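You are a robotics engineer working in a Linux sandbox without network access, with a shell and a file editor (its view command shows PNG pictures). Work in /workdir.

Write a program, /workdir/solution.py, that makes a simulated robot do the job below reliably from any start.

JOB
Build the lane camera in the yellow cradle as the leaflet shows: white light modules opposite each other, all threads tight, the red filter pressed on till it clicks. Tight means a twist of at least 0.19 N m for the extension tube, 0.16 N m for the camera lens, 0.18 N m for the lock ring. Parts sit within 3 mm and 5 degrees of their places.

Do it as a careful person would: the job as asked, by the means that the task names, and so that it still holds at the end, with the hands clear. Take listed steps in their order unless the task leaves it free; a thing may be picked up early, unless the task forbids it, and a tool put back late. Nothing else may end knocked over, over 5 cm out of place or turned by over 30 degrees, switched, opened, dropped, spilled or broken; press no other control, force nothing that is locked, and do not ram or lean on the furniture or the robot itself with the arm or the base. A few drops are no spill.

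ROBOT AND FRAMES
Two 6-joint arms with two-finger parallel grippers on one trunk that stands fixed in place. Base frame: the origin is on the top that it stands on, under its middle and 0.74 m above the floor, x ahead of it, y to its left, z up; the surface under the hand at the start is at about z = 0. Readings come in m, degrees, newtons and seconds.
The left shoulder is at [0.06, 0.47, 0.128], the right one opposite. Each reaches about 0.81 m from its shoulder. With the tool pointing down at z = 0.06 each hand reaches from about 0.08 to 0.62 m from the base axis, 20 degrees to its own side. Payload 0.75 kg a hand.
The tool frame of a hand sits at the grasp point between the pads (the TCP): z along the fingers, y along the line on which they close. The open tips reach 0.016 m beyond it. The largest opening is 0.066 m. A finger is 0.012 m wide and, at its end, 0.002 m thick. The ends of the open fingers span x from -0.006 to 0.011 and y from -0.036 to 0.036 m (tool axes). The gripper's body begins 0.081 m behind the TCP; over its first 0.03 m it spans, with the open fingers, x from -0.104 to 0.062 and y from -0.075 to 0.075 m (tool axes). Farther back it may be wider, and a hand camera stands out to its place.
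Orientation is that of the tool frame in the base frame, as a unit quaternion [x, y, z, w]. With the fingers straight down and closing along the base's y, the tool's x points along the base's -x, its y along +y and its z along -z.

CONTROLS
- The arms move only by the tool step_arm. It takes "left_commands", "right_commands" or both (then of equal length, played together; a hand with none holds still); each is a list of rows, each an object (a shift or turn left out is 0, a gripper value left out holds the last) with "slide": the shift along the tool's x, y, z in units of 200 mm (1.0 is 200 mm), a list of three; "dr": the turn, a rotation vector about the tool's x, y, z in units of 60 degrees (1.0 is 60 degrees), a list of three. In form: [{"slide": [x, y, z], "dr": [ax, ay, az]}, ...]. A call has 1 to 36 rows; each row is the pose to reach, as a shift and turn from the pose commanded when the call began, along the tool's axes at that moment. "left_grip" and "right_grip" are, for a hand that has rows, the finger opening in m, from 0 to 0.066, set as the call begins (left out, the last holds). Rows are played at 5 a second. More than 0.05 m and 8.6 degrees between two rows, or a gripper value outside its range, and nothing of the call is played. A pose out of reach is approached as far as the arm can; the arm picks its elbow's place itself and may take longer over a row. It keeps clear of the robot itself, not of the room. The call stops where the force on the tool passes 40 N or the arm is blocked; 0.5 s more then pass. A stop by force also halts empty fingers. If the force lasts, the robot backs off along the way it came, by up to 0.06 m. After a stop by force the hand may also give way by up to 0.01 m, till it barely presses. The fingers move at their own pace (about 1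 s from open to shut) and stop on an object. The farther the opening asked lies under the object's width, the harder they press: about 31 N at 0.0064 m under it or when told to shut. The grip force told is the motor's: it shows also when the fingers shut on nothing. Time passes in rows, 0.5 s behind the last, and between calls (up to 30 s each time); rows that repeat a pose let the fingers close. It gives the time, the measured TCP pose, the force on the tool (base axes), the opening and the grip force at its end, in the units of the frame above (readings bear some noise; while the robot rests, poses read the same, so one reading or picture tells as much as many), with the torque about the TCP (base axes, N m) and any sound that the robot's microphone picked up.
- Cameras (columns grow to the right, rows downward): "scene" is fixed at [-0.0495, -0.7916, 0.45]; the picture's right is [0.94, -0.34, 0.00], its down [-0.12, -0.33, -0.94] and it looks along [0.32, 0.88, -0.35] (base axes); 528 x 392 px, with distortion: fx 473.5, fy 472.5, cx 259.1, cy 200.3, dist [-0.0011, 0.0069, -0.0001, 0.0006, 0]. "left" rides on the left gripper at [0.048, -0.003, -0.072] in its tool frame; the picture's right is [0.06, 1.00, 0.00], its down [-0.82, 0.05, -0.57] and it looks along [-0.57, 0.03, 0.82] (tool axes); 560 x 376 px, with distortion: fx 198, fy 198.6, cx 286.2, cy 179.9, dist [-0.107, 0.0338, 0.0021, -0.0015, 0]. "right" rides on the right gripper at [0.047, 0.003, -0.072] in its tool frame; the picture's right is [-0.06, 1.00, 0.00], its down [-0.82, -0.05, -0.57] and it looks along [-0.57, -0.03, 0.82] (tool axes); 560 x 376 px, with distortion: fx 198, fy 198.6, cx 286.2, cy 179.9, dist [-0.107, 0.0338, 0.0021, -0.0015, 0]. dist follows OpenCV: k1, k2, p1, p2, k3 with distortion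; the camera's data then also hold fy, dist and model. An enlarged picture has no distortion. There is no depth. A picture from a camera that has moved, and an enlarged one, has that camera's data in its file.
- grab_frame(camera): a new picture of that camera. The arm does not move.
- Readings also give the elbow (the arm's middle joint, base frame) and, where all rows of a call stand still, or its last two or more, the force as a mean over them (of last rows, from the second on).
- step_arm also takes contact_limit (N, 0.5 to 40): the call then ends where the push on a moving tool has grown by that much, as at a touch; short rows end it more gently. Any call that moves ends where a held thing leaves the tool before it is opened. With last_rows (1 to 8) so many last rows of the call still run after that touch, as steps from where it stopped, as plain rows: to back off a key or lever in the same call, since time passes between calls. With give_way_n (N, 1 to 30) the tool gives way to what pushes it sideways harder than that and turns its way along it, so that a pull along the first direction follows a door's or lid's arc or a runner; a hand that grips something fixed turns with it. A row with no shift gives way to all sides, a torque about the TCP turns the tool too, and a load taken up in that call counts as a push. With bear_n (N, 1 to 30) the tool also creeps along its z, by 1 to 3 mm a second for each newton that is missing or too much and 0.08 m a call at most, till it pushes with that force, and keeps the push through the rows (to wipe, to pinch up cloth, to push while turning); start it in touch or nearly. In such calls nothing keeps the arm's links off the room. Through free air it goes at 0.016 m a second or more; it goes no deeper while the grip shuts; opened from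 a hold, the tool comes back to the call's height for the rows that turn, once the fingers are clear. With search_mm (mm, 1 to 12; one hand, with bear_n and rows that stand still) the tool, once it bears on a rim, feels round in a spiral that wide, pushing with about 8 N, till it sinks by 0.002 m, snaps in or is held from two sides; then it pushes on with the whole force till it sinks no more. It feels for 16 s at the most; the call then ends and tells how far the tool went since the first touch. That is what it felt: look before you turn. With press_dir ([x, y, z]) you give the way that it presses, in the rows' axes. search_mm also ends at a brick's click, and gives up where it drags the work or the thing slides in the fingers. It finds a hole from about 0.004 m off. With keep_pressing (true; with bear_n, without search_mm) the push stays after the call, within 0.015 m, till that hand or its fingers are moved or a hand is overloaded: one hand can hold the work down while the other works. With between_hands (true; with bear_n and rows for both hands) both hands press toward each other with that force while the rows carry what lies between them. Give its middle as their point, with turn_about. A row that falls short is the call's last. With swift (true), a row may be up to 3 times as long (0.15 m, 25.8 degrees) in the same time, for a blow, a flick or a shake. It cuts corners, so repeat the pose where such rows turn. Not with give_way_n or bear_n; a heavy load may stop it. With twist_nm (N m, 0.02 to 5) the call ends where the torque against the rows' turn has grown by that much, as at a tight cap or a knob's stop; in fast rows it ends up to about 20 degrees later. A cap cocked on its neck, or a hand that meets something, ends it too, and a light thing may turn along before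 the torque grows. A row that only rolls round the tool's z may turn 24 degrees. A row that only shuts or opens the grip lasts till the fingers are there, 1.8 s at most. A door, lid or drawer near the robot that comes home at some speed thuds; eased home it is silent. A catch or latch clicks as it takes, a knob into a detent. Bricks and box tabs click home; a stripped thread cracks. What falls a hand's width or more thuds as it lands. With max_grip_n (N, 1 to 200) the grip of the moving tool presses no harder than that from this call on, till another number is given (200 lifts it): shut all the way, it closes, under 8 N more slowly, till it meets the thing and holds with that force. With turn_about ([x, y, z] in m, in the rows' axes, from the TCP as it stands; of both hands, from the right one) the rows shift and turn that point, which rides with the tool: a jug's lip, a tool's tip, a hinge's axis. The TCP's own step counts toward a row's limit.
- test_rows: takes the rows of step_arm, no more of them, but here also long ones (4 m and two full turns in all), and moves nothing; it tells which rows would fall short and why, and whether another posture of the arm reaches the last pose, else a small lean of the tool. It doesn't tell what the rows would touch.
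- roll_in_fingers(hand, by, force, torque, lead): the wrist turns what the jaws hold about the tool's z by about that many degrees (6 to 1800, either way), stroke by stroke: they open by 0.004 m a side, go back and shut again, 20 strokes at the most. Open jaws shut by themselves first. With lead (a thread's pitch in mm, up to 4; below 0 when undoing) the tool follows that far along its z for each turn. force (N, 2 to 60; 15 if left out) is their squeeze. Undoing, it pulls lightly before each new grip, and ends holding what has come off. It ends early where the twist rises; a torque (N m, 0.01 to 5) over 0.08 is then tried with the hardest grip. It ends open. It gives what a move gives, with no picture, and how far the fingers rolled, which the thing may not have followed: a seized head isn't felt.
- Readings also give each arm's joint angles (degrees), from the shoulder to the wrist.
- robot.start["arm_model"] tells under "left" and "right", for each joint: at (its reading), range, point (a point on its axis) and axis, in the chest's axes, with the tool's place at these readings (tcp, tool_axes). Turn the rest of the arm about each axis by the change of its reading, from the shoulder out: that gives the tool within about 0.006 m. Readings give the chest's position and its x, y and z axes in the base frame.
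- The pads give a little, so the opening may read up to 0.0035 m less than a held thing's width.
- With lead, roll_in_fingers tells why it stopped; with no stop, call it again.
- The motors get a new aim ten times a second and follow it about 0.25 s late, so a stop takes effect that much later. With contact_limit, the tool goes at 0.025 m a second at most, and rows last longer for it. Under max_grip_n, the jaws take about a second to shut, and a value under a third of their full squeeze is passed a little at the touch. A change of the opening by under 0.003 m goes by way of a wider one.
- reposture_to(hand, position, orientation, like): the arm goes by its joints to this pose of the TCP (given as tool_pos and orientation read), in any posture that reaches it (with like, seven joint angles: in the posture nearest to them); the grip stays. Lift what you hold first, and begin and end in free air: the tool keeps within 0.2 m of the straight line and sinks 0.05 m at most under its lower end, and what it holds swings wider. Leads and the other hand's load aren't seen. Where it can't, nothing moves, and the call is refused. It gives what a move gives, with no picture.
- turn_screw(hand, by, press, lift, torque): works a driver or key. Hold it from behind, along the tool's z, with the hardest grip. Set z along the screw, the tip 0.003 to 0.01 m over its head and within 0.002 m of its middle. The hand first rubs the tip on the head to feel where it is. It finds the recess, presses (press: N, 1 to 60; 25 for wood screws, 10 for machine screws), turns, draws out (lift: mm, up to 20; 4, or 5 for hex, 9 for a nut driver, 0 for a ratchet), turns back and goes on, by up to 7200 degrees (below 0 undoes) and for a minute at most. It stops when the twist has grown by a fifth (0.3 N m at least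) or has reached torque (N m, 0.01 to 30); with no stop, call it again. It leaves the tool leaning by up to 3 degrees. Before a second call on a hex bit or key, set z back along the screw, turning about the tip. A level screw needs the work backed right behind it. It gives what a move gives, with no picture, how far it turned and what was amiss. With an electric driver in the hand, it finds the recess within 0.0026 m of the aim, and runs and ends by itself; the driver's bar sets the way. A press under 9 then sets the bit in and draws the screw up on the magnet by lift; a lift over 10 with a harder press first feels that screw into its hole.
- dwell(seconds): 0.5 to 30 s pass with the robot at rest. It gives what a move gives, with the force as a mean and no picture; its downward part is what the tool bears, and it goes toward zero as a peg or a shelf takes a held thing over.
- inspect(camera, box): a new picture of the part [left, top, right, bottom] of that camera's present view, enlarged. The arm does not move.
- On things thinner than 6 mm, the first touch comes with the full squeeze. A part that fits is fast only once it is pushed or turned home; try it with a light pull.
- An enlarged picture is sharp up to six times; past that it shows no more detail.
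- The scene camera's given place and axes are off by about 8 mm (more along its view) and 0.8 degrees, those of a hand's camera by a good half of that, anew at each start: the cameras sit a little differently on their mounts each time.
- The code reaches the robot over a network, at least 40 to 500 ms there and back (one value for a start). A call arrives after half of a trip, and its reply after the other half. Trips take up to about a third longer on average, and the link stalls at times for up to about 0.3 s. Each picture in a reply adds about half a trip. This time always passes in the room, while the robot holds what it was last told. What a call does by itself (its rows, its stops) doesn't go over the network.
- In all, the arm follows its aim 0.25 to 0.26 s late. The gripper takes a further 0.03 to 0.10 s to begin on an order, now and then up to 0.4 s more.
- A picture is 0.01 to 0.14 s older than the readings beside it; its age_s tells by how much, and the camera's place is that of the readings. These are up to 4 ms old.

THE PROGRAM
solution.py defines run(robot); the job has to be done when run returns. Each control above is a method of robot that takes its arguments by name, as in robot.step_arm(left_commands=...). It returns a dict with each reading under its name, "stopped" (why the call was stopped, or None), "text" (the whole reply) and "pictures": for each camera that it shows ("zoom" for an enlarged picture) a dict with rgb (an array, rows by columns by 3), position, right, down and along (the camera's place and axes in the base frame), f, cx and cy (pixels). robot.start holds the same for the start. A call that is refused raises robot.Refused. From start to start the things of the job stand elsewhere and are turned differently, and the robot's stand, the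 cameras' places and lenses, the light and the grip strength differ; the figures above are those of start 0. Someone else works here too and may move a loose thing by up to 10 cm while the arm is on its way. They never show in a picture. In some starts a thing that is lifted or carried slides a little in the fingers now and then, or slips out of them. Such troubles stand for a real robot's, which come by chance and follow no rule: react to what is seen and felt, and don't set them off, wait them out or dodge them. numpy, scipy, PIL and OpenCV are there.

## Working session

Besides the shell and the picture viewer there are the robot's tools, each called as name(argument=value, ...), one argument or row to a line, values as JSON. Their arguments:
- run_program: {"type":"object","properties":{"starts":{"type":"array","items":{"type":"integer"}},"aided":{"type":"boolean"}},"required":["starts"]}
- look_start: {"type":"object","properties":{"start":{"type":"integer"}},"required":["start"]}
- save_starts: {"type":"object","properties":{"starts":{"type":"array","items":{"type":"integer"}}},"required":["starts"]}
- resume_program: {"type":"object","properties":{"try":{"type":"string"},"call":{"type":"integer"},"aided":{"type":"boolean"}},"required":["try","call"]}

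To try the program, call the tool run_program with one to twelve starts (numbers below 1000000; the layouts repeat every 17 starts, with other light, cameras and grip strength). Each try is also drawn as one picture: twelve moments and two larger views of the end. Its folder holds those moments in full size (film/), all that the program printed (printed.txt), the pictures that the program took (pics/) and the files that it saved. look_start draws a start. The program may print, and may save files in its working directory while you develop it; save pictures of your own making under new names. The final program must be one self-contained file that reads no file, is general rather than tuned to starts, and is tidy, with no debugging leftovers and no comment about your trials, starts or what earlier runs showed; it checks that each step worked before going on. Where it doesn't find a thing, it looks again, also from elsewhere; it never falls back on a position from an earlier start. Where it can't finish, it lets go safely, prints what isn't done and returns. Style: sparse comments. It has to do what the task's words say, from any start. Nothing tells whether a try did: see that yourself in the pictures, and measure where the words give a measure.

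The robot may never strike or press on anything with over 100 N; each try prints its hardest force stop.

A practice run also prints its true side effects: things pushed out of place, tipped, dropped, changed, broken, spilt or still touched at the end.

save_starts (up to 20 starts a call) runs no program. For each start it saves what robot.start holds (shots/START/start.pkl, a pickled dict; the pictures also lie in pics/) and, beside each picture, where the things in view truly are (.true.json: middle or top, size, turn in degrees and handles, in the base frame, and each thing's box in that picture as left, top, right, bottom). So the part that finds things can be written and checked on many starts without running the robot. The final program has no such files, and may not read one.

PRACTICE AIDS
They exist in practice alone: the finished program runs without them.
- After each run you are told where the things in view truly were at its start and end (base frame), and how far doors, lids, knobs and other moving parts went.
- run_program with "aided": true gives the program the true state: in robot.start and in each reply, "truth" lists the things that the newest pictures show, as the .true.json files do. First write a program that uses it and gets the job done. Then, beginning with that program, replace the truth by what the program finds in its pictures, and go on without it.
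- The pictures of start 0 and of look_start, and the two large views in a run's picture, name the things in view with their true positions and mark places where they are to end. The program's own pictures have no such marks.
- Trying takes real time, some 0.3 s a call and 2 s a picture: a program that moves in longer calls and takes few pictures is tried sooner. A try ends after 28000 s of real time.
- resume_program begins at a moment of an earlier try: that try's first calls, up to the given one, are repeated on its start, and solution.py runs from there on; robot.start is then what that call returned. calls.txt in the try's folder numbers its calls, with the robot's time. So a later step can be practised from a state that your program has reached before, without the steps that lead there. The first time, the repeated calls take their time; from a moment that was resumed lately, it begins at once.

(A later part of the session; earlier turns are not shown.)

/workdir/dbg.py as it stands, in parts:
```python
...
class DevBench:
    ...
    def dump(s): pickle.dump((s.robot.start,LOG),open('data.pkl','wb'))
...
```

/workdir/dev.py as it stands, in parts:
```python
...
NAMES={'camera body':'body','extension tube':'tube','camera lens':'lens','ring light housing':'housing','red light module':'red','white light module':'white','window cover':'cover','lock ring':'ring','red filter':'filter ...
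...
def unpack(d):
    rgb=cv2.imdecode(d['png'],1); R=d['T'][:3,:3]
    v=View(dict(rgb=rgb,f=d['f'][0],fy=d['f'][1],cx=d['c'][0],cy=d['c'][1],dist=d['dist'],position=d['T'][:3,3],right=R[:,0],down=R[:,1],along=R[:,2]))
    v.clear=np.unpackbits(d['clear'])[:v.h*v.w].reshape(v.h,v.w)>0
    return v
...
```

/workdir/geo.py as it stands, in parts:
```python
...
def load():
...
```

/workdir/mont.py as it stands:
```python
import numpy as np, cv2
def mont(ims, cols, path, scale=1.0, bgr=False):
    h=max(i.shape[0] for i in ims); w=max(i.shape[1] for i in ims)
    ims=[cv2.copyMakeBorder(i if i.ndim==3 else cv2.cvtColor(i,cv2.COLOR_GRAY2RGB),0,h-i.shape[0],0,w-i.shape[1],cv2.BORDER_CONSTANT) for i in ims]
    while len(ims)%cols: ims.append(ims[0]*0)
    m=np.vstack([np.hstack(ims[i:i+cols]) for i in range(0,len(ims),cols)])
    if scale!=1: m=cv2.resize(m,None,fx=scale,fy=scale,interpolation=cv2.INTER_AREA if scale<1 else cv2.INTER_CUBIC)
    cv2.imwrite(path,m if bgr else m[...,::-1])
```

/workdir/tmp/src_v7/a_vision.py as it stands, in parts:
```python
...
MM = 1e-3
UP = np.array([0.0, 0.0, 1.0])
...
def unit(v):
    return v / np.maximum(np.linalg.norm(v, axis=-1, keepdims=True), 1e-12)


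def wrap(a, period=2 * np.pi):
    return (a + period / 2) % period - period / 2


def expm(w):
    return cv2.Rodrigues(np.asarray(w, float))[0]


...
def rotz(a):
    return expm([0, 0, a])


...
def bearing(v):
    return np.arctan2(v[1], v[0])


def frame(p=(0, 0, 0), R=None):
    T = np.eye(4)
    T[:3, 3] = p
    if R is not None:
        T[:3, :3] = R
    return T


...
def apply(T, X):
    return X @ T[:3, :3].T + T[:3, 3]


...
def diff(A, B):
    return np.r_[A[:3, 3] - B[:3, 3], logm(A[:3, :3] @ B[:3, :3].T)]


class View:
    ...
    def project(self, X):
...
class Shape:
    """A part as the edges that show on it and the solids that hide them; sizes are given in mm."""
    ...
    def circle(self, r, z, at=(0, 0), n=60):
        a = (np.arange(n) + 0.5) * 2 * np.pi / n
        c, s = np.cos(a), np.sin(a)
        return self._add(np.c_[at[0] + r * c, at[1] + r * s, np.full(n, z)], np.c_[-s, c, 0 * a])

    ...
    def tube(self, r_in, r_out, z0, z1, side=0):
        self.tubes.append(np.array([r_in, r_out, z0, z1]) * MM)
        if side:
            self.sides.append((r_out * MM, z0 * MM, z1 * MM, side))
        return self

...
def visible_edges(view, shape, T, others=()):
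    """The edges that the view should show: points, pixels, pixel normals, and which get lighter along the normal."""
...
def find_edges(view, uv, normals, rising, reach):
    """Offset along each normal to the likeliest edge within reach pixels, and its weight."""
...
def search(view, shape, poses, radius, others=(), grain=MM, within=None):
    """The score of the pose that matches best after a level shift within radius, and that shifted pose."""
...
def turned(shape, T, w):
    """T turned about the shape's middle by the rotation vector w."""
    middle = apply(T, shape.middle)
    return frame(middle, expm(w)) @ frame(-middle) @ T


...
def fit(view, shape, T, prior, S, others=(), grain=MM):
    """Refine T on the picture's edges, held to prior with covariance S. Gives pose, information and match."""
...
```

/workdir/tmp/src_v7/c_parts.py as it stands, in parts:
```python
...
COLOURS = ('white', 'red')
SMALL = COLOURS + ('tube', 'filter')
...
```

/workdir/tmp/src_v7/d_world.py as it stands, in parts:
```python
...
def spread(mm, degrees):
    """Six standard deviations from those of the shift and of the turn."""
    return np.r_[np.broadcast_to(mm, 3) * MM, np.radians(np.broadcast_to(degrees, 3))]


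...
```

View /workdir/tmp/a.png

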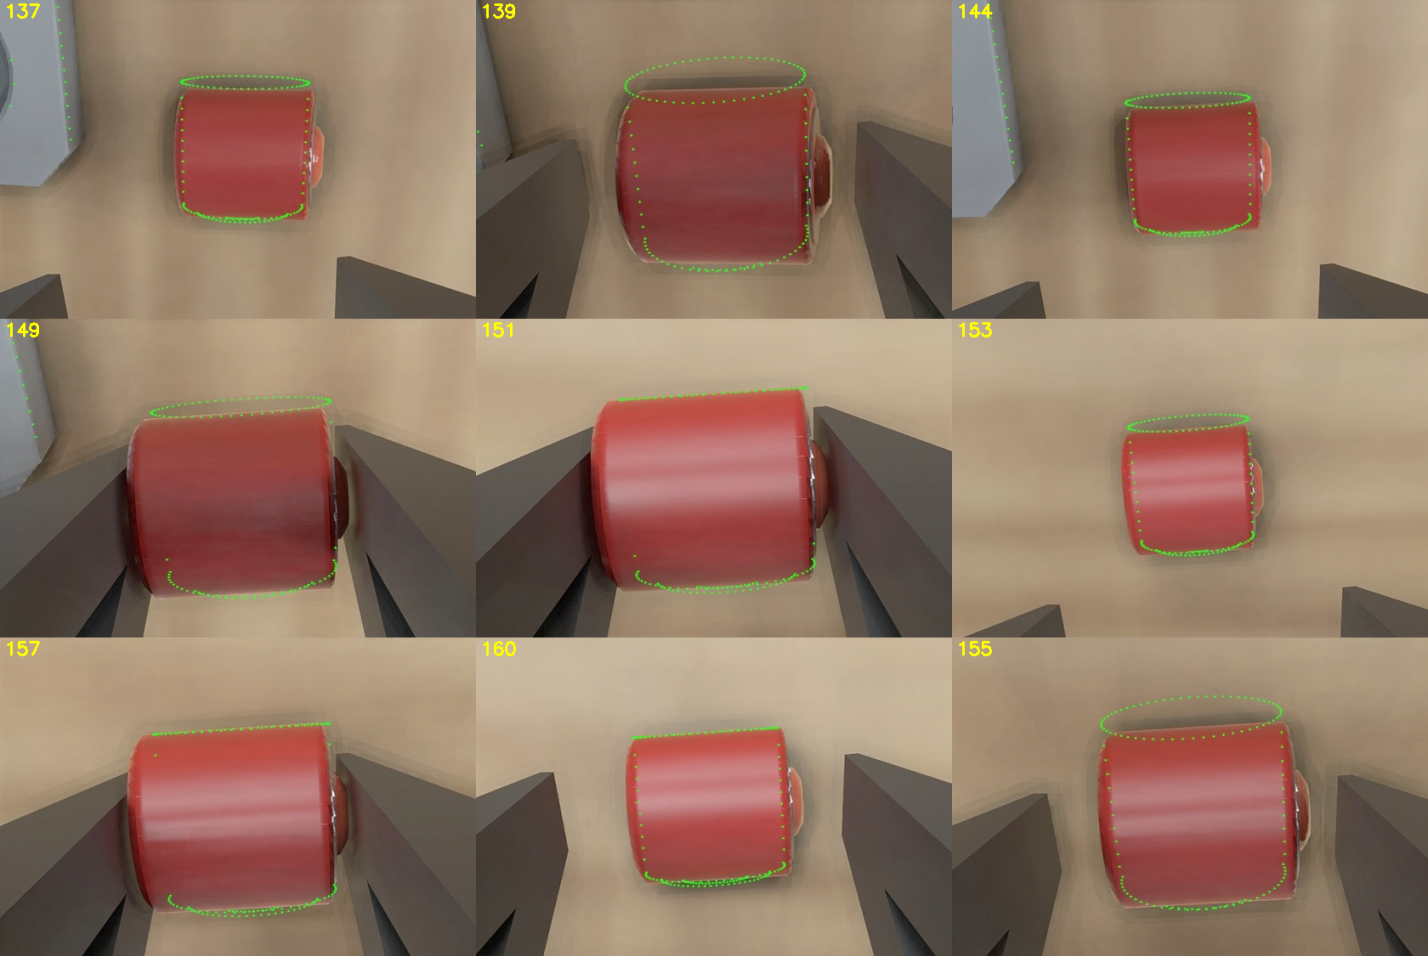

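```bash
cd /workdir && export OMP_NUM_THREADS=1 OPENBLAS_NUM_THREADS=1 && cat > tmp/coll.py <<'E'
exec(open('/workdir/dev.py').read())
out=[]; lk=[]
for d in sorted(glob.glob('runs/022_*')):
    st,L=pickle.load(open(d+'/data.pkl','rb'))
    for l in L:
        l['run']=d[-3:]
        if l['what']=='id' and l['fallen']!=['lens']: out.append(l)
        if l['what']=='look' and l['items']:
            idx,k,T,held,m=l['items'][0]
            if k in SMALL and l['view']['f'][0]>300:
                t=[t for t in l['truth'] if NAMES.get(t['name'])==k and np.linalg.norm(t['centre'][:2]-T[:2,3])<.035]
                if t and (t[0]['tilt']>20 or T[2,2]<.9): l['t']=t[0]; lk.append(l)
pickle.dump((out,lk),open('tmp/drill.pkl','wb')); print(len(out),len(lk))
print(lk[0]['t'])
E
python3 tmp/coll.py; cat > tmp/ev0.py <<'E'
exec(open('/workdir/dev.py').read())
ids,lk=pickle.load(open('tmp/drill.pkl','rb'))
for i,l in enumerate(ids):
    p=l['outline'].mean(0); w=np.linalg.norm(np.ptp(l['outline'],axis=0))
    t=[t for t in l['truth'] if NAMES.get(t['name']) in l['fallen'] and np.linalg.norm(t['centre'][:2]-p[:2])<w/2+.01]
    s,k,rough,T=l['r']
    if not t: 
        if s>.45 and k in l['fallen']: print(i,l['run'],l['n'],'FALSE',k,round(s,2),p)
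        continue
    t=min(t,key=lambda t:np.linalg.norm(t['centre'][:2]-p[:2]))
    if t['tilt']<5 and k==NAMES[t['name']] and T[2,2]>.7 and s>.55: continue
    err='' if T is None or not(45<t['tilt']<135) else round(np.degrees(wrap(bearing(T[:3,2])-np.radians(t['yaw']+90),np.pi)))
    print(i,l['run'],l['n'],NAMES[t['name']],'tilt',t['tilt'],'z',t['centre'][2],'->',k,round(s,2),None if T is None else round(T[2,2],1),'err',err,'elev',round(unit(l['view']['T'][:3,3]-p)[2],2),'w',round(w*1e3))
E
python3 tmp/ev0.py
```

```text
693 495
{'name': 'red light module', 'centre': [0.303, -0.159, 0.01], 'size': [0.02, 0.02, 0.022], 'yaw': -23.0, 'tilt': 90, 'foot_top_z': [-0.004, 0.024]}
1 102 35 red tilt 90 z 0.01 -> red 0.75 -0.0 err 1 elev 0.88 w 43
5 102 105 red tilt 90 z 0.01 -> red 0.5 0.0 err 88 elev 0.97 w 38
7 102 108 red tilt 90 z 0.01 -> red 0.61 -0.1 err 90 elev 1.0 w 36
9 102 110 red tilt 0 z 0.011 -> None 0.0 None err  elev 0.98 w 35
11 102 112 red tilt 0 z 0.011 -> None 0.0 None err  elev 0.94 w 39
13 102 113 red tilt 0 z 0.011 -> None 0.0 None err  elev 0.99 w 35
14 102 114 red tilt 90 z 0.01 -> None 0.0 None err  elev 0.88 w 217
15 102 116 red tilt 90 z 0.01 -> red 0.39 0.0 err 90 elev 0.99 w 37
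17 102 119 red tilt 90 z 0.01 -> red 0.6 -0.1 err 90 elev 0.99 w 37
19 102 121 red tilt 0 z 0.011 -> None 0.0 None err  elev 0.99 w 36
20 102 122 red tilt 90 z 0.01 -> None 0.0 None err  elev 0.79 w 224
22 102 124 red tilt 0 z 0.011 -> None 0.0 None err  elev 0.99 w 37
24 102 125 red tilt 0 z 0.011 -> None 0.0 None err  elev 1.0 w 34
25 102 126 red tilt 90 z 0.01 -> None 0.0 None err  elev 0.84 w 247
27 102 129 red tilt 90 z 0.01 -> red 0.44 0.0 err 90 elev 0.99 w 37
29 102 132 red tilt 90 z 0.01 -> red 0.52 -0.0 err -90 elev 0.99 w 38
32 102 136 red tilt 90 z 0.01 -> red 0.65 -0.1 err -89 elev 0.98 w 38
34 102 143 red tilt 90 z 0.01 -> red 0.55 0.1 err 90 elev 0.98 w 38
35 102 166 red tilt 90 z 0.01 -> red 0.8 0.0 err 0 elev 0.66 w 53
39 102 182 red tilt 90 z 0.01 -> red 0.8 -0.0 err 0 elev 0.92 w 41
42 103 36 red tilt 90 z 0.01 -> red 0.63 0.0 err -1 elev 0.98 w 38
44 103 48 red tilt 180 z 0.011 -> red 0.73 -1.0 err  elev 0.98 w 36
47 103 91 white tilt 90 z 0.01 -> white 0.77 0.0 err -89 elev 1.0 w 38
48 103 93 white tilt 90 z 0.01 -> white 0.55 0.1 err 0 elev 0.64 w 50
50 103 94 white tilt 0 z 0.011 -> None 0.0 None err  elev 0.98 w 34
52 103 97 white tilt 90 z 0.01 -> white 0.76 0.0 err -90 elev 0.98 w 38
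54 103 100 white tilt 90 z 0.01 -> white 0.55 0.1 err 0 elev 0.64 w 48
56 103 101 white tilt 0 z 0.011 -> None 0.0 None err  elev 0.98 w 35
57 103 102 FALSE white 0.46 [ 0.24 -0.26  0.01]
59 103 105 white tilt 90 z 0.01 -> white 0.71 0.0 err -89 elev 0.98 w 38
62 103 126 white tilt 90 z 0.01 -> white 0.65 -0.0 err 2 elev 0.76 w 49
64 103 127 red tilt 90 z 0.01 -> red 0.68 -0.1 err -1 elev 0.95 w 41
66 103 176 white tilt 90 z 0.01 -> white 0.6 0.0 err 90 elev 1.0 w 36
67 103 178 white tilt 90 z 0.01 -> white 0.46 0.0 err 80 elev 0.84 w 45
68 103 179 white tilt 90 z 0.01 -> white 0.6 -0.0 err 89 elev 0.99 w 37
69 103 179 white tilt 90 z 0.01 -> None 0.0 None err  elev 0.99 w 37
71 103 182 white tilt 90 z 0.01 -> white 0.71 0.0 err -89 elev 0.98 w 39
72 103 184 white tilt 90 z 0.01 -> white 0.44 0.0 err 80 elev 0.83 w 45
73 103 185 white tilt 90 z 0.01 -> white 0.59 -0.0 err 89 elev 0.99 w 37
74 103 185 white tilt 90 z 0.01 -> None 0.0 None err  elev 0.99 w 37
76 103 188 white tilt 90 z 0.01 -> white 0.58 -0.0 err -89 elev 0.98 w 38
77 104 45 red tilt 90 z 0.01 -> red 0.54 -0.0 err -90 elev 0.99 w 43
80 104 49 red tilt 90 z 0.01 -> red 0.65 0.0 err -1 elev 0.99 w 42
81 104 75 red tilt 180 z 0.011 -> red 0.72 -1.0 err  elev 0.98 w 35
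85 104 139 tube tilt 90 z 0.017 -> tube 0.5 -0.0 err -1 elev 0.98 w 47
86 104 141 tube tilt 90 z 0.017 -> tube 0.75 -0.0 err 0 elev 1.0 w 46
88 104 190 white tilt 180 z 0.011 -> white 0.79 -1.0 err  elev 1.0 w 34
90 104 192 white tilt 0 z 0.011 -> None 0.0 None err  elev 0.92 w 37
91 104 193 white tilt 180 z 0.011 -> white 0.76 -1.0 err  elev 0.98 w 36
96 105 72 white tilt 90 z 0.01 -> cover 0.17 1.0 err 35 elev 0.91 w 94
97 105 74 white tilt 90 z 0.01 -> lens 0.2 1.0 err -47 elev 0.88 w 173
103 105 82 white tilt 90 z 0.01 -> white 0.03 -0.1 err 29 elev 0.96 w 72
105 105 85 white tilt 90 z 0.01 -> lens 0.21 1.0 err 79 elev 0.79 w 144
124 105 115 white tilt 90 z 0.01 -> lens 0.23 1.0 err 58 elev 0.93 w 103
127 105 119 white tilt 0 z 0.011 -> None 0.0 None err  elev 0.6 w 309
137 105 139 white tilt 90 z 0.01 -> lens 0.18 1.0 err -78 elev 0.86 w 181
139 105 142 white tilt 90 z 0.01 -> cover 0.19 1.0 err 61 elev 0.9 w 100
140 105 144 white tilt 90 z 0.01 -> white 0.03 -0.0 err 32 elev 0.97 w 65
142 105 147 white tilt 90 z 0.01 -> lens 0.26 1.0 err 83 elev 0.79 w 129
156 105 172 white tilt 90 z 0.01 -> optics holder 0.24 1.0 err -48 elev 0.91 w 210
169 105 191 white tilt 90 z 0.01 -> module holder 0.15 1.0 err 14 elev 0.91 w 191
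174 105 201 white tilt 90 z 0.01 -> housing 0.2 1.0 err -17 elev 0.84 w 267
177 105 205 white tilt 90 z 0.01 -> cover 0.16 1.0 err -8 elev 0.87 w 188
184 105 214 white tilt 90 z 0.01 -> white 0.04 -0.0 err 33 elev 0.97 w 71
202 105 245 white tilt 0 z 0.011 -> None 0.0 None err  elev 0.6 w 306
215 105 268 white tilt 0 z 0.011 -> None 0.0 None err  elev 0.99 w 34
219 105 272 white tilt 0 z 0.011 -> None 0.0 None err  elev 0.99 w 35
222 105 280 filter tilt 90 z 0.016 -> tube 0.29 1.0 err -28 elev 0.79 w 50
224 105 283 filter tilt 90 z 0.016 -> tube 0.27 1.0 err -77 elev 0.74 w 53
226 105 286 filter tilt 90 z 0.016 -> tube 0.23 1.0 err -82 elev 0.79 w 50
231 105 295 filter tilt 90 z 0.016 -> tube 0.2 1.0 err -84 elev 0.92 w 52
235 105 300 filter tilt 90 z 0.016 -> filter 0.49 -0.0 err 1 elev 0.88 w 53
238 105 312 filter tilt 90 z 0.016 -> tube 0.18 1.0 err 70 elev 0.98 w 37
241 105 316 filter tilt 90 z 0.016 -> tube 0.17 1.0 err -13 elev 0.98 w 38
244 105 320 filter tilt 90 z 0.016 -> tube 0.2 1.0 err 12 elev 0.99 w 39
250 105 329 filter tilt 90 z 0.016 -> filter 0.55 -0.0 err 0 elev 0.88 w 44
252 106 34 red tilt 90 z 0.01 -> red 0.57 -0.0 err -90 elev 0.99 w 42
256 106 38 red tilt 0 z 0.011 -> None 0.0 None err  elev 0.99 w 36
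262 106 44 red tilt 0 z 0.011 -> None 0.0 None err  elev 0.69 w 52
263 106 45 red tilt 90 z 0.01 -> red 0.38 -0.0 err -89 elev 0.99 w 43
265 106 48 red tilt 90 z 0.01 -> red 0.63 0.0 err -5 elev 0.67 w 54
270 106 54 red tilt 0 z 0.011 -> None 0.0 None err  elev 0.63 w 53
272 106 57 red tilt 90 z 0.01 -> red 0.48 0.0 err 15 elev 0.62 w 55
273 106 59 red tilt 90 z 0.01 -> red 0.42 -0.0 err 25 elev 0.58 w 49
275 106 62 red tilt 90 z 0.01 -> red 0.81 -0.0 err -1 elev 0.62 w 54
278 106 67 red tilt 90 z 0.01 -> red 0.62 -0.0 err 0 elev 0.81 w 46
281 106 96 white tilt 90 z 0.01 -> white 0.53 0.0 err 0 elev 0.98 w 33
282 106 98 white tilt 90 z 0.01 -> white 0.56 0.1 err 2 elev 0.93 w 33
284 106 100 white tilt 0 z 0.011 -> white 0.55 -0.0 err  elev 0.99 w 57
286 106 102 white tilt 0 z 0.011 -> white 0.59 -0.0 err  elev 0.99 w 57
289 106 134 red tilt 180 z 0.011 -> red 0.73 -1.0 err  elev 0.99 w 37
290 106 154 red tilt 180 z 0.011 -> red 0.73 -1.0 err  elev 0.94 w 38
292 106 196 white tilt 90 z 0.01 -> white 0.6 -0.0 err -90 elev 0.98 w 38
293 106 196 white tilt 90 z 0.01 -> None 0.0 None err  elev 0.98 w 38
296 106 199 white tilt 0 z 0.011 -> None 0.0 None err  elev 0.94 w 38
297 106 200 white tilt 90 z 0.01 -> white 0.43 -0.0 err -82 elev 0.98 w 39
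299 106 203 white tilt 90 z 0.01 -> white 0.47 -0.1 err 89 elev 0.96 w 39
302 106 207 white tilt 90 z 0.01 -> white 0.65 -0.0 err 90 elev 1.0 w 37
303 106 228 white tilt 90 z 0.01 -> white 0.52 0.0 err 0 elev 0.76 w 49
304 106 229 filter tilt 180 z 0.009 -> filter 0.75 1.0 err  elev 0.99 w 46
307 107 45 red tilt 90 z 0.01 -> red 0.69 0.0 err 0 elev 0.99 w 43
309 107 57 red tilt 180 z 0.011 -> red 0.74 -1.0 err  elev 0.99 w 35
314 107 135 red tilt 90 z 0.01 -> red 0.53 0.1 err 90 elev 0.97 w 37
319 107 141 red tilt 90 z 0.01 -> red 0.63 -0.0 err -88 elev 0.98 w 37
321 107 144 red tilt 0 z 0.011 -> None 0.0 None err  elev 0.91 w 41
322 107 145 red tilt 90 z 0.01 -> red 0.4 0.1 err 87 elev 0.98 w 37
324 107 146 red tilt 0 z 0.011 -> None 0.0 None err  elev 0.99 w 36
326 107 149 red tilt 90 z 0.01 -> red 0.73 0.0 err -4 elev 0.67 w 45
328 107 150 red tilt 0 z 0.011 -> None 0.0 None err  elev 0.99 w 35
330 107 153 red tilt 90 z 0.01 -> red 0.68 -0.0 err 0 elev 0.98 w 37
331 107 170 red tilt 180 z 0.011 -> red 0.72 -1.0 err  elev 0.99 w 36
332 107 198 tube tilt 0 z 0.022 -> tube 0.48 1.0 err  elev 1.0 w 225
336 107 206 tube tilt 0 z 0.022 -> tube 0.48 1.0 err  elev 1.0 w 225
337 107 208 tube tilt 0 z 0.022 -> white 0.33 1.0 err  elev 0.99 w 225
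340 107 225 white tilt 90 z 0.01 -> white 0.76 -0.1 err -2 elev 0.8 w 46
341 107 317 white tilt 90 z 0.01 -> white 0.59 -0.1 err -90 elev 0.99 w 35
347 107 323 white tilt 0 z 0.011 -> None 0.0 None err  elev 0.99 w 33
348 107 325 white tilt 90 z 0.01 -> white 0.64 -0.0 err -90 elev 0.99 w 35
354 107 331 white tilt 0 z 0.011 -> None 0.0 None err  elev 0.98 w 33
356 107 334 white tilt 90 z 0.01 -> white 0.62 -0.0 err -90 elev 0.99 w 35
359 108 41 red tilt 90 z 0.01 -> red 0.76 -0.0 err 0 elev 0.87 w 45
360 108 58 red tilt 180 z 0.011 -> red 0.73 -1.0 err  elev 0.99 w 37
363 108 141 red tilt 0 z 0.011 -> lens 0.24 1.0 err  elev 0.85 w 173
366 108 156 red tilt 0 z 0.011 -> None 0.0 None err  elev 0.86 w 43
370 108 160 red tilt 0 z 0.011 -> None 0.0 None err  elev 0.43 w 77
372 108 161 red tilt 0 z 0.011 -> None 0.0 None err  elev 0.98 w 36
378 108 172 red tilt 0 z 0.011 -> optics holder 0.24 1.0 err  elev 0.66 w 235
380 108 173 red tilt 0 z 0.011 -> None 0.0 None err  elev 0.92 w 39
383 108 176 red tilt 0 z 0.011 -> None 0.0 None err  elev 0.98 w 36
388 108 181 red tilt 0 z 0.011 -> None 0.0 None err  elev 0.82 w 43
390 108 188 cover tilt 7 z 0.014 -> cover 0.34 1.0 err  elev 0.95 w 149
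394 108 193 cover tilt 7 z 0.014 -> cover 0.45 1.0 err  elev 0.98 w 150
395 108 195 cover tilt 7 z 0.014 -> cover 0.36 1.0 err  elev 0.95 w 151
397 108 198 cover tilt 7 z 0.014 -> cover 0.39 1.0 err  elev 0.87 w 146
401 108 203 cover tilt 7 z 0.014 -> cover 0.4 1.0 err  elev 0.96 w 148
418 108 231 cover tilt 7 z 0.014 -> cover 0.35 1.0 err  elev 0.65 w 140
421 108 235 cover tilt 7 z 0.014 -> cover 0.34 1.0 err  elev 0.67 w 148
430 108 255 cover tilt 7 z 0.014 -> cover 0.34 1.0 err  elev 0.94 w 149
433 108 259 cover tilt 7 z 0.014 -> cover 0.45 1.0 err  elev 0.98 w 149
434 108 261 cover tilt 7 z 0.014 -> cover 0.36 1.0 err  elev 0.95 w 151
438 108 267 cover tilt 7 z 0.014 -> cover 0.44 1.0 err  elev 0.99 w 147
439 108 269 cover tilt 7 z 0.014 -> cover 0.42 1.0 err  elev 0.93 w 148
455 108 295 cover tilt 7 z 0.014 -> cover 0.37 1.0 err  elev 0.62 w 138
463 108 308 cover tilt 7 z 0.014 -> cover 0.35 1.0 err  elev 0.66 w 146
468 108 320 cover tilt 7 z 0.014 -> cover 0.33 1.0 err  elev 0.94 w 148
473 108 326 cover tilt 7 z 0.014 -> cover 0.46 1.0 err  elev 0.98 w 150
474 108 328 cover tilt 7 z 0.014 -> cover 0.4 1.0 err  elev 0.99 w 152
476 108 331 cover tilt 7 z 0.014 -> cover 0.34 1.0 err  elev 0.94 w 152
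478 108 334 cover tilt 7 z 0.014 -> cover 0.37 1.0 err  elev 0.86 w 126
479 108 336 cover tilt 7 z 0.014 -> cover 0.44 1.0 err  elev 0.97 w 135
495 108 363 cover tilt 7 z 0.014 -> cover 0.37 1.0 err  elev 0.64 w 136
499 108 368 cover tilt 7 z 0.014 -> cover 0.31 1.0 err  elev 0.69 w 105
509 108 384 cover tilt 7 z 0.014 -> cover 0.42 1.0 err  elev 0.94 w 149
510 108 387 cover tilt 7 z 0.014 -> cover 0.17 1.0 err  elev 0.8 w 106
511 109 47 red tilt 90 z 0.01 -> red 0.57 -0.0 err -90 elev 0.99 w 43
514 109 50 red tilt 0 z 0.011 -> None 0.0 None err  elev 0.58 w 68
516 109 51 red tilt 0 z 0.011 -> None 0.0 None err  elev 0.96 w 37
518 109 52 red tilt 0 z 0.011 -> None 0.0 None err  elev 0.98 w 37
520 109 55 red tilt 90 z 0.01 -> red 0.74 0.0 err 0 elev 0.99 w 43
521 109 73 red tilt 176 z 0.011 -> red 0.73 -1.0 err  elev 0.98 w 36
522 109 101 cover tilt 5 z 0.012 -> cover 0.56 1.0 err  elev 0.99 w 152
523 109 115 white tilt 180 z 0.011 -> white 0.77 -1.0 err  elev 0.99 w 34
524 109 143 tube tilt 90 z 0.017 -> tube 0.47 -0.0 err 0 elev 0.96 w 46
525 109 145 tube tilt 90 z 0.017 -> tube 0.64 -0.0 err 1 elev 0.9 w 52
574 109 296 red tilt 0 z 0.011 -> None 0.0 None err  elev 0.98 w 37
578 109 300 red tilt 0 z 0.011 -> None 0.0 None err  elev 0.98 w 36
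584 109 308 red tilt 0 z 0.011 -> None 0.0 None err  elev 0.8 w 47
612 110 35 red tilt 90 z 0.01 -> lens 0.25 1.0 err -11 elev 0.87 w 190
613 110 36 red tilt 90 z 0.01 -> red 0.61 0.1 err 89 elev 0.94 w 38
616 110 54 red tilt 0 z 0.011 -> None 0.0 None err  elev 0.99 w 36
620 110 58 red tilt 0 z 0.011 -> None 0.0 None err  elev 0.63 w 54
621 110 59 red tilt 90 z 0.01 -> red 0.72 -0.0 err -1 elev 0.74 w 48
622 110 59 red tilt 90 z 0.01 -> None 0.0 None err  elev 0.74 w 48
624 110 78 red tilt 180 z 0.011 -> red 0.77 -1.0 err  elev 0.99 w 35
627 110 121 white tilt 180 z 0.011 -> white 0.59 -1.0 err  elev 0.99 w 30
629 110 170 red tilt 180 z 0.011 -> red 0.74 -1.0 err  elev 0.96 w 36
631 110 212 white tilt 180 z 0.011 -> white 0.73 -1.0 err  elev 0.99 w 33
634 111 71 white tilt 90 z 0.01 -> white 0.64 0.0 err -1 elev 0.99 w 38
635 111 75 white tilt 90 z 0.01 -> white 0.66 0.1 err 0 elev 0.98 w 39
636 111 79 white tilt 90 z 0.01 -> white 0.55 -0.0 err -1 elev 0.99 w 39
638 111 121 red tilt 180 z 0.011 -> red 0.7 -1.0 err  elev 0.94 w 39
640 111 167 white tilt 180 z 0.011 -> white 0.77 -1.0 err  elev 1.0 w 34
641 111 195 filter tilt 180 z 0.009 -> filter 0.65 1.0 err  elev 1.0 w 44
645 112 66 white tilt 90 z 0.01 -> white 0.71 -0.1 err -90 elev 1.0 w 40
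647 112 69 white tilt 90 z 0.01 -> white 0.74 0.0 err -90 elev 0.99 w 41
648 112 69 white tilt 90 z 0.01 -> None 0.0 None err  elev 0.99 w 41
649 112 70 white tilt 90 z 0.01 -> white 0.3 1.0 err -11 elev 0.98 w 165
651 112 74 white tilt 90 z 0.01 -> white 0.71 0.0 err -90 elev 0.99 w 40
652 112 74 white tilt 90 z 0.01 -> None 0.0 None err  elev 0.99 w 40
653 112 75 white tilt 90 z 0.01 -> white 0.4 1.0 err -40 elev 0.98 w 165
654 112 77 white tilt 0 z 0.011 -> optics holder 0.56 1.0 err  elev 0.93 w 227
659 112 86 white tilt 90 z 0.01 -> white 0.52 0.0 err 3 elev 0.73 w 48
660 112 87 white tilt 90 z 0.01 -> tube 0.35 1.0 err -40 elev 0.65 w 165
663 112 95 white tilt 90 z 0.01 -> white 0.61 0.0 err -1 elev 0.75 w 47
669 112 130 filter tilt 180 z 0.009 -> filter 0.61 1.0 err  elev 0.99 w 43
673 112 166 white tilt 90 z 0.01 -> white 0.54 0.0 err -1 elev 0.63 w 56
676 114 38 red tilt 90 z 0.01 -> red 0.75 0.0 err 1 elev 0.99 w 42
679 114 51 red tilt 180 z 0.011 -> red 0.73 -1.0 err  elev 0.99 w 37
683 114 99 white tilt 90 z 0.01 -> white 0.59 -0.0 err 1 elev 0.99 w 37
690 114 172 white tilt 90 z 0.01 -> white 0.67 0.0 err 1 elev 0.99 w 35
691 114 176 white tilt 90 z 0.01 -> white 0.56 0.1 err 1 elev 0.98 w 35
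692 114 180 white tilt 90 z 0.01 -> white 0.57 -0.0 err 1 elev 0.99 w 35
```

```bash
cd /workdir && export OMP_NUM_THREADS=1 OPENBLAS_NUM_THREADS=1 && cat > tmp/v1.py <<'E'
exec(open('/workdir/dev.py').read())
ids,lk=pickle.load(open('tmp/drill.pkl','rb'))
ims=[]
for i in map(int,sys.argv[1:]):
    l=ids[i]; v=unpack(l['view']); uv=v.project(l['outline']); c=(uv.min(0)+uv.max(0))/2; r=max(np.ptp(uv,axis=0).max()*.7,60)
    k=150/r; M=np.array([[k,0,150-k*c[0]],[0,k,150-k*c[1]]]); im=cv2.warpAffine(v.rgb,M,(300,300),flags=cv2.INTER_CUBIC)
    im=(255*(im/255.)**.75).astype('uint8'); cv2.putText(im,str(i),(5,20),0,.7,(255,255,0),2); ims.append(im)
mont(ims,5,'tmp/a.png')
E
python3 tmp/v1.py 1 35 7 275 44 47 48 62 634 88 235 250 241 304 641 85 525 103 394 332
```

```text
(no output)
```

View /workdir/tmp/a.png

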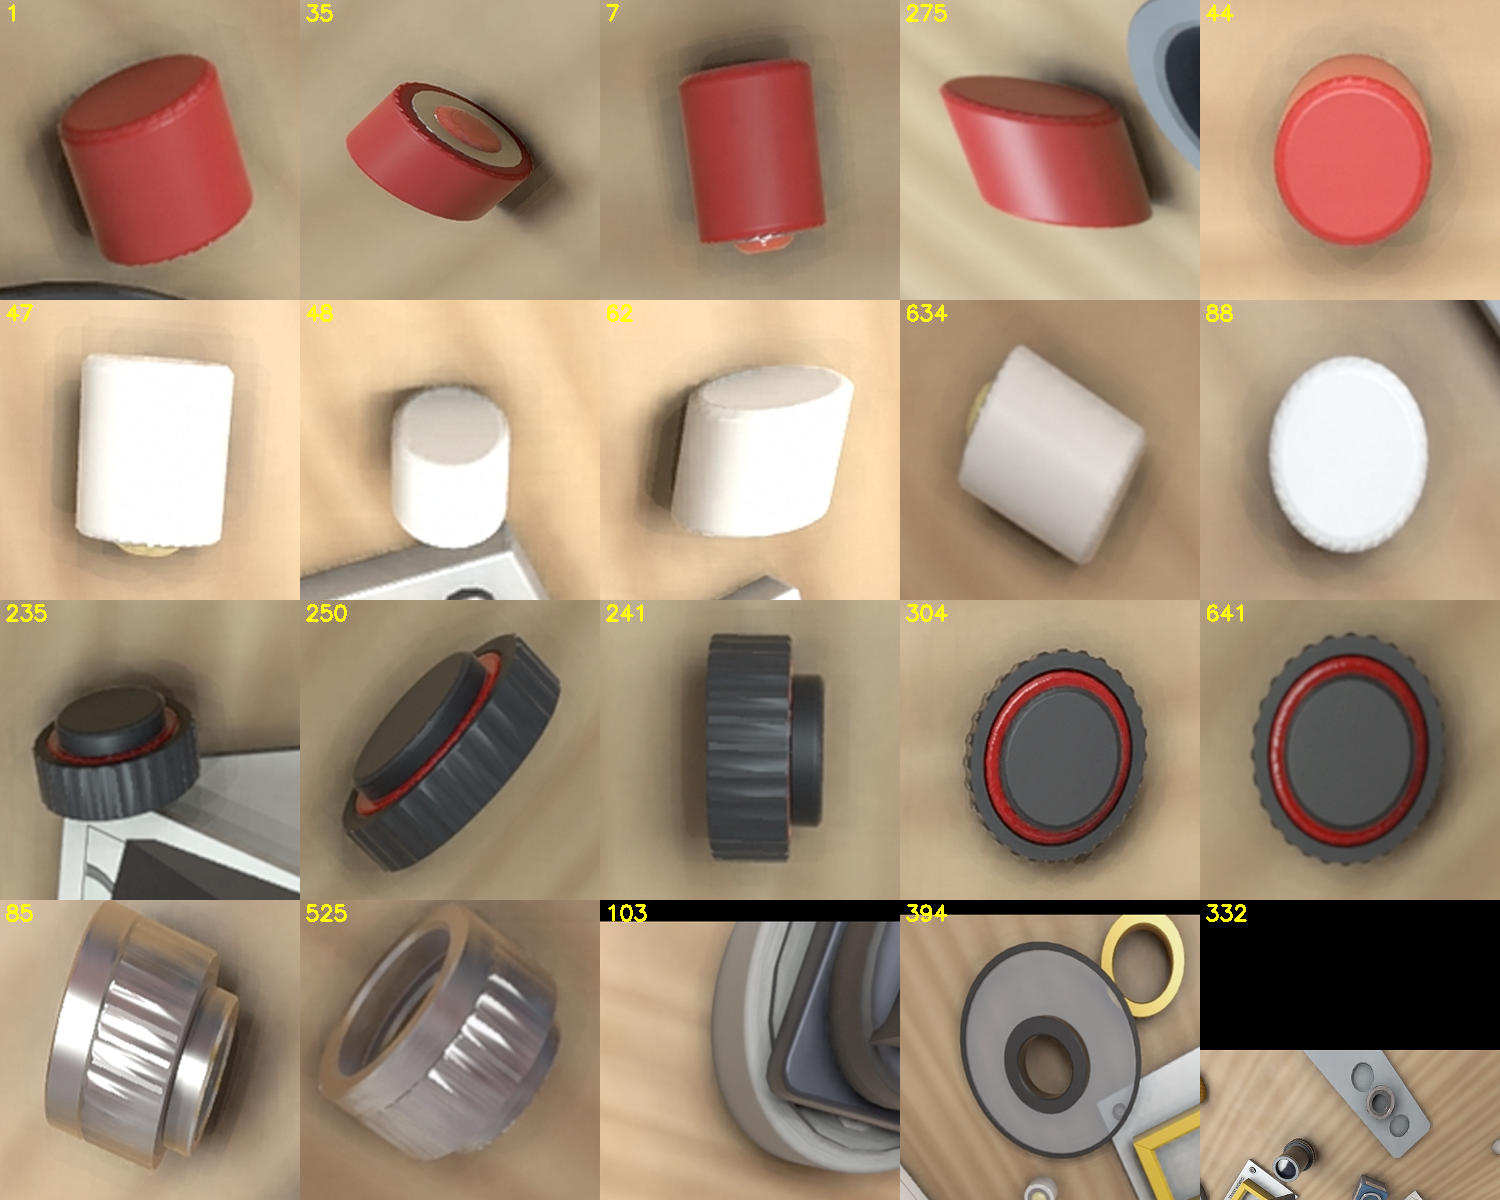

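```bash
cd /workdir && export OMP_NUM_THREADS=1 OPENBLAS_NUM_THREADS=1 && cat > tmp/sup.py <<'E'
exec(open('/workdir/dev.py').read())
ids,lk=pickle.load(open('tmp/drill.pkl','rb'))
def support(view, shape, T, others=(), base=0.5):
    X, uv, normals, rising = visible_edges(view, shape, T, others)
    if len(X)<12: return -99
    scale = view.scale(X.mean(0))
    offset, weight = find_edges(view, uv, normals, rising, max(0.5 * MM * scale, 2.0))
    met = weight * np.exp(-0.5 * (offset / (2 * np.hypot(0.3, 0.15 * MM * scale))) ** 2)
    return ((met - base) / np.exp(-0.5 * (cdist(uv, uv) / (0.7 * MM * scale)) ** 2).sum(1)).sum()
def mod(p):
    rb,zb,zt,rt,ztt,rd,zd=p
    return Shape().circle(10, zt).circle(7.8, 20.1).circle(4.8, 20.3).circle(10, zb).circle(rb,0).circle(rd,zd,n=20).tube(0, 10, zb, zt+.1, 18).tube(0,rb,0,ztt).tube(0,rd,20,zd)
def hyps(v,shape,kind,c,S,heads):
    out=[]
    for h in heads:
        P=frame(c,rotz(h)@expm([0,np.pi/2,0]))@frame([0,0,-.0105])
        prior=S+np.diag(spread((20,20,4),(2,2,10))**2)
        P=search(v,shape,[turned(shape,P,UP*a) for a in(-.1,0,.1)],.008)[1]
        T,_,m=fit(v,shape,P,P,prior)
        out.append((support(v,shape,T),m,T))
    return out
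cases=[]
for i,l in enumerate(ids):
    s,k,rough,T=l['r']
    if k in COLOURS and T[2,2]**2<.1 and s>.35:
        t=[t for t in l['truth'] if NAMES.get(t['name'])==k and t['tilt']==90 and np.linalg.norm(t['centre'][:2]-T[:2,3])<.035]
        if t: cases.append((i,k,unpack(l['view']),apply(T,np.array([0,0,.01])),l['S'],np.radians(t[0]['yaw']+90)))
if __name__=='__main__':
    sh=mod((9,.8,19.1,9,20.1,3.5,22.3)); ims=[]
    for i,k,v,c,S,h in cases:
        r=hyps(v,sh,k,c,S,h+np.arange(4)*np.pi/2); s=np.array([a[0] for a in r]); b=s.argmax()
        print(i,k,s.round(0),np.array([a[1] for a in r]).round(2),'BAD' if b%2 else '',round(np.diff(np.sort(s))[-1],1))
E
python3 tmp/sup.py | awk '{print}' | cut -c1-80 | column -c 170 | head -50
```

```text
bash: column: command not found
```

```bash
cd /workdir && export OMP_NUM_THREADS=1 OPENBLAS_NUM_THREADS=1 && time python3 tmp/sup.py > tmp/o.txt; wc -l tmp/o.txt; grep -c BAD tmp/o.txt; grep BAD tmp/o.txt | head -20; grep -v BAD tmp/o.txt | head -14
```

```text
73 tmp/o.txt
7
47 white [5. 8. 6. 4.] [0.57 0.75 0.53 0.65] BAD 1.9
68 white [2. 4. 6. 6.] [0.5  0.65 0.58 0.69] BAD 0.2
80 red [7. 9. 6. 5.] [0.55 0.56 0.58 0.51] BAD 2.4
297 white [ 8. -4. 11. 12.] [0.6  0.46 0.64 0.74] BAD 1.2
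302 white [-3.  4. -0.  3.] [0.49 0.66 0.56 0.63] BAD 1.2
511 red [13. 10. 12. 14.] [0.69 0.68 0.66 0.74] BAD 0.9
691 white [ 6.  6.  9. 11.] [0.57 0.66 0.61 0.69] BAD 2.6
1 red [17. -4.  9. -7.] [0.78 0.42 0.56 0.4 ]  8.0
5 red [11.  4. 12.  1.] [0.68 0.5  0.66 0.45]  1.0
7 red [14.  8. 14. -0.] [0.7  0.63 0.71 0.6 ]  0.0
15 red [13.  8. 14.  2.] [0.69 0.55 0.75 0.43]  1.4
17 red [19.  6. 18.  8.] [0.75 0.63 0.74 0.63]  0.8
27 red [13.  4. 14.  8.] [0.67 0.53 0.73 0.49]  0.1
29 red [20.  8. 13.  1.] [0.79 0.63 0.65 0.61]  6.6
32 red [15.  3. 12.  5.] [0.7  0.49 0.64 0.53]  3.2
34 red [12.  8. 14. 14.] [0.65 0.57 0.76 0.65]  0.4
35 red [ 17. -23.  39. -18.] [0.73 0.29 0.82 0.29]  21.4
39 red [12.  2. 18. -4.] [0.59 0.63 0.82 0.48]  6.8
42 red [ 9.  0. 14.  2.] [0.65 0.45 0.69 0.46]  5.8
48 white [ 3. -0. 18. -7.] [0.49 0.57 0.77 0.48]  14.2
52 white [ 7.  3. 11.  2.] [0.56 0.66 0.63 0.63]  4.0
real	0m6.864s
user	0m6.495s
sys	0m0.274s
```

```bash
cd /workdir && export OMP_NUM_THREADS=1 OPENBLAS_NUM_THREADS=1 && cat > tmp/sup2.py <<'E'
__name__='x'; exec(open('tmp/sup.py').read())
sh=mod(eval(sys.argv[1])); ims=[]
for i,k,v,c,S,h in cases:
    if i not in (47,7,80,511,302,1,35,634,17,691): continue
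    r=hyps(v,sh,k,c,S,h+np.arange(2)*np.pi); T=max(r,key=lambda a:a[0])[2]
    uv=v.project(apply(T,sh.points)); c=(uv.min(0)+uv.max(0))/2; r=np.ptp(uv,axis=0).max()*.62; k=200/r; M=np.array([[k,0,200-k*c[0]],[0,k,200-k*c[1]]])
    im=cv2.warpAffine(v.rgb,M,(400,400),flags=cv2.INTER_CUBIC)
    for q in visible_edges(v,sh,T)[1]@M[:,:2].T+M[:,2]: cv2.circle(im,(int(q[0]*16),int(q[1]*16)),20,(0,200,0),-1,cv2.LINE_AA,4)
    cv2.putText(im,str(i),(5,20),0,.7,(255,255,0),2); ims.append(im)
mont(ims[:8],4,'tmp/a.png')
E
python3 tmp/sup2.py "(9,.8,19.1,9,20.1,3.5,22.3)"
```

```text
(no output)
```

View /workdir/tmp/a.png

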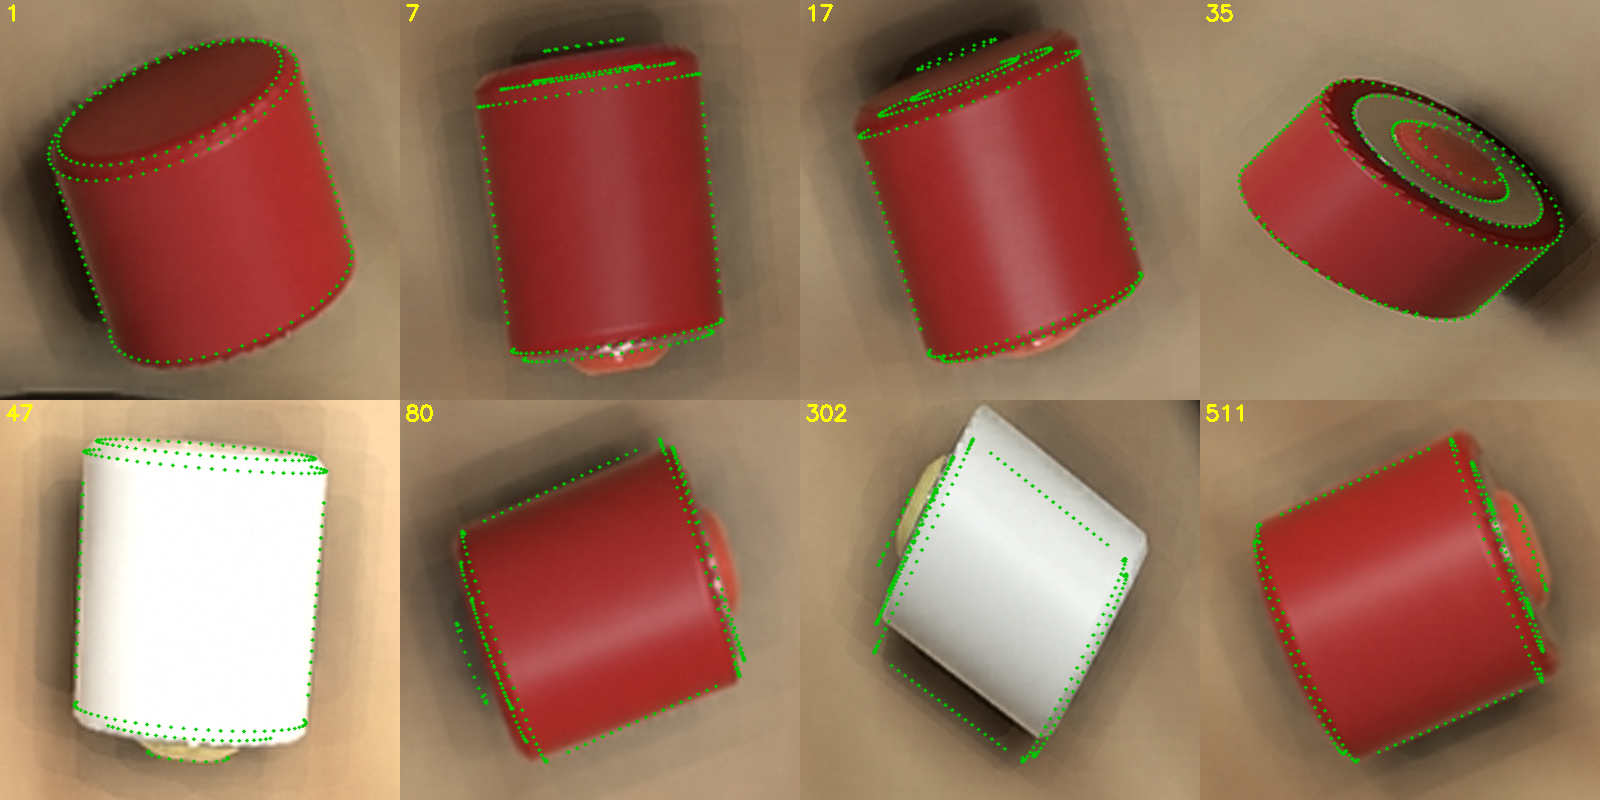

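```bash
cd /workdir && f() { grep -v 'settle x' runs/022_start$1/log.txt | grep -B$3 -A$4 -m1 "$2" | cut -c1-190; echo ----; }; f 109 'passed its limit' 16 4; f 104 "out of reach" 5 5; f 110 "out of reach" 5 3; grep -B7 -m2 'does not get to' runs/022_start108/log.txt | cut -c1-170
```

```text
  look 27 r cradle 0.78 
   id 28 at [  91.6 -342.1] 36: red 0.89 up=1.0
  look 29 r  
  look 30 r cradle 0.89 
  look 31 r cradle 0.86 
{'module holder': -0.3, 'optics holder': -0.7, 'cradle': -0.4, 'body': 1.3, 'tube': 1.2, 'lens': 0.3, 'housing': 0.3, 'red': 0.7, 'white': 0.7, 'cover': -0.5, 'ring': 0.7, 'filter': 0.7}
t=83 c59 RELOCATE red[  92.9 -344.4    0.2] 
t=83 c59 PICK red[  92.9 -344.4    0.2] right cost1.5 [ 75. -30.   0.]
  look 32 r red 0.93 [-0.2  3.3  0.1 -0.   0. ]  TRUE [0.086, -0.341] z0.0 yaw108 tilt0
  look 33 r red 0.93 [0.1 0.2 0.  0.  0. ]  TRUE [0.086, -0.341] z0.0 yaw108 tilt0
  look 34 r red 0.94 [ 0.2  0.1  0.  -0.   0. ]  TRUE [0.086, -0.341] z0.0 yaw108 tilt0
    c69 t=100 {'max_grip_n': 200, 'right_grip': 0.0} F=[0.9, 0.2, 4.1] Tz=0.0 w=0.0183 g=32.7 j6=1.1  
  look 35 r red 0.94 [ 0.3 -0.   0.3 -0.  -0.3]  TRUE [0.085, -0.341] z0.021 yaw108 tilt0
t=101 c71 SET_DOWN right  
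  look 36 r red 0.90 
  look 37 r red 0.94 [-0.1  0.   0.1  0.1  0.2]  TRUE [0.111, -0.316] z0.252 yaw105 tilt2
    c75 t=112 {} F=[-6.5, -3.0, -1.0] Tz=0.15 w=0.0183 g=32.9 j6=-16.4 stopped in row 26 (right hand): the force on the tool passed its limit 
!!!! set_down Retry('stopped in row 26 (right hand): the force on the tool passed its limit at 40 N (the readings are from after the stop); the commanded pose is now the measured one')
t=112 c75 PUT_ASIDE right
  look 38 r red 0.94 [0.1 0.  0.  0.  0.3]  TRUE [0.469, -0.321] z0.059 yaw72 tilt5
t=112 c76 SET_DOWN right    True
----
  look 51 r red 0.83 [-0.1  0.3  0.   0.1 -0.1]  TRUE [0.474, -0.341] z-0.002 yaw-50 tilt90
  look 52 r red 0.77 [ 0.3 -0.2 -0.1  0.  -0.1]  TRUE [0.474, -0.341] z-0.002 yaw-50 tilt90
    c115 t=164 {'max_grip_n': 200, 'right_grip': 0.0} F=[-0.9, 0.4, 4.5] Tz=0.04 w=0.0186 g=27.8 j6=-19.7  
  look 53 r red 0.76 [ 0.4 -0.   0.7 -0.   5.7]  TRUE [0.472, -0.341] z0.011 yaw-46 tilt89
t=165 c117 SET_DOWN right  
!!!! set_down Retry('out of reach')
t=165 c117 PUT_ASIDE right
  look 54 r red 0.78 [ 0.  -0.   0.   0.   0.1]  TRUE [0.472, -0.341] z0.011 yaw-46 tilt89
t=165 c118 SET_DOWN right    True
  look 55 r red 0.79 
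  look 56 r red 0.77 [-0. -0.  0. -0.  0.]  TRUE [0.49, -0.333] z0.019 yaw-68 tilt94
----
  look 45 r red 0.69 [ 2.4  0.4  1.6 -0.3  0.4]  TRUE [0.147, -0.043] z-0.004 yaw-120 tilt90
  look 46 r red 0.62 [ 0.1 -0.1  0.2 -0.2  0.1]  TRUE [0.147, -0.043] z-0.004 yaw-120 tilt90
    c115 t=190 {'max_grip_n': 200, 'right_grip': 0.0} F=[0.4, 5.6, 7.1] Tz=-0.05 w=0.0214 g=22.2 j6=12.6  
  look 47 r red 0.74 [ 0.7 -0.3 -0.1  0.3  3.6]  TRUE [0.147, -0.045] z0.008 yaw-120 tilt89
t=191 c117 SET_DOWN right  
!!!! set_down Retry('out of reach')
t=191 c117 PUT_ASIDE right
  look 48 r red 0.63 [ 0.2 -0.   1.7 -0.   0.4]  TRUE [0.147, -0.045] z0.008 yaw-120 tilt89
t=191 c118 SET_DOWN right    True
----
t=474 c364 PICK red[  4.9 -74.1   0. ] right cost2.9 [255. -30.   0.]
  look 143 r red 0.92 [1.3 1.  0.1 0.  0. ]  TRUE [0.007, -0.074] z0.0 yaw-117 tilt0
    settle x1 [-0.5 -0.9 -0.1  0.  -0.2 -0.2]
  look 144 r red 0.93 [0.2 0.  0.  0.  0. ]  TRUE [0.007, -0.074] z0.0 yaw-117 tilt0
    settle x1 [-1.1 -0.1  0.8 -0.  -0.1  0.2]
  look 145 r red 0.93 [0.  0.1 0.  0.  0. ]  TRUE [0.007, -0.074] z0.0 yaw-117 tilt0
    settle x6 [ 0.7 -3.4 -9.7 -0.4 -0.2  0.1]
!!!! pick Retry('the hand does not get to the red light module')
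--
t=492 c377 PICK red[  6.4 -72.9   0.1] right cost3.1 [300. -30.   0.]
  look 146 r red 0.92 [0.5 0.2 0.  0.  0. ]  TRUE [0.007, -0.074] z0.0 yaw-117 tilt0
    settle x1 [-0.6 -1.7  0.6 -0.  -0.2  0.1]
  look 147 r red 0.94 [0.1 0.1 0.  0.  0. ]  TRUE [0.007, -0.074] z0.0 yaw-117 tilt0
    settle x1 [ 0.8  1.3 -0.  -0.   0.3 -0.1]
  look 148 r red 0.92 [-0.2 -0.1  0.   0.   0. ]  TRUE [0.007, -0.074] z0.0 yaw-117 tilt0
    settle x6 [-1.3 -2.9 -9.9 -0.5  0.1  0.3]
!!!! pick Retry('the hand does not get to the red light module')
```

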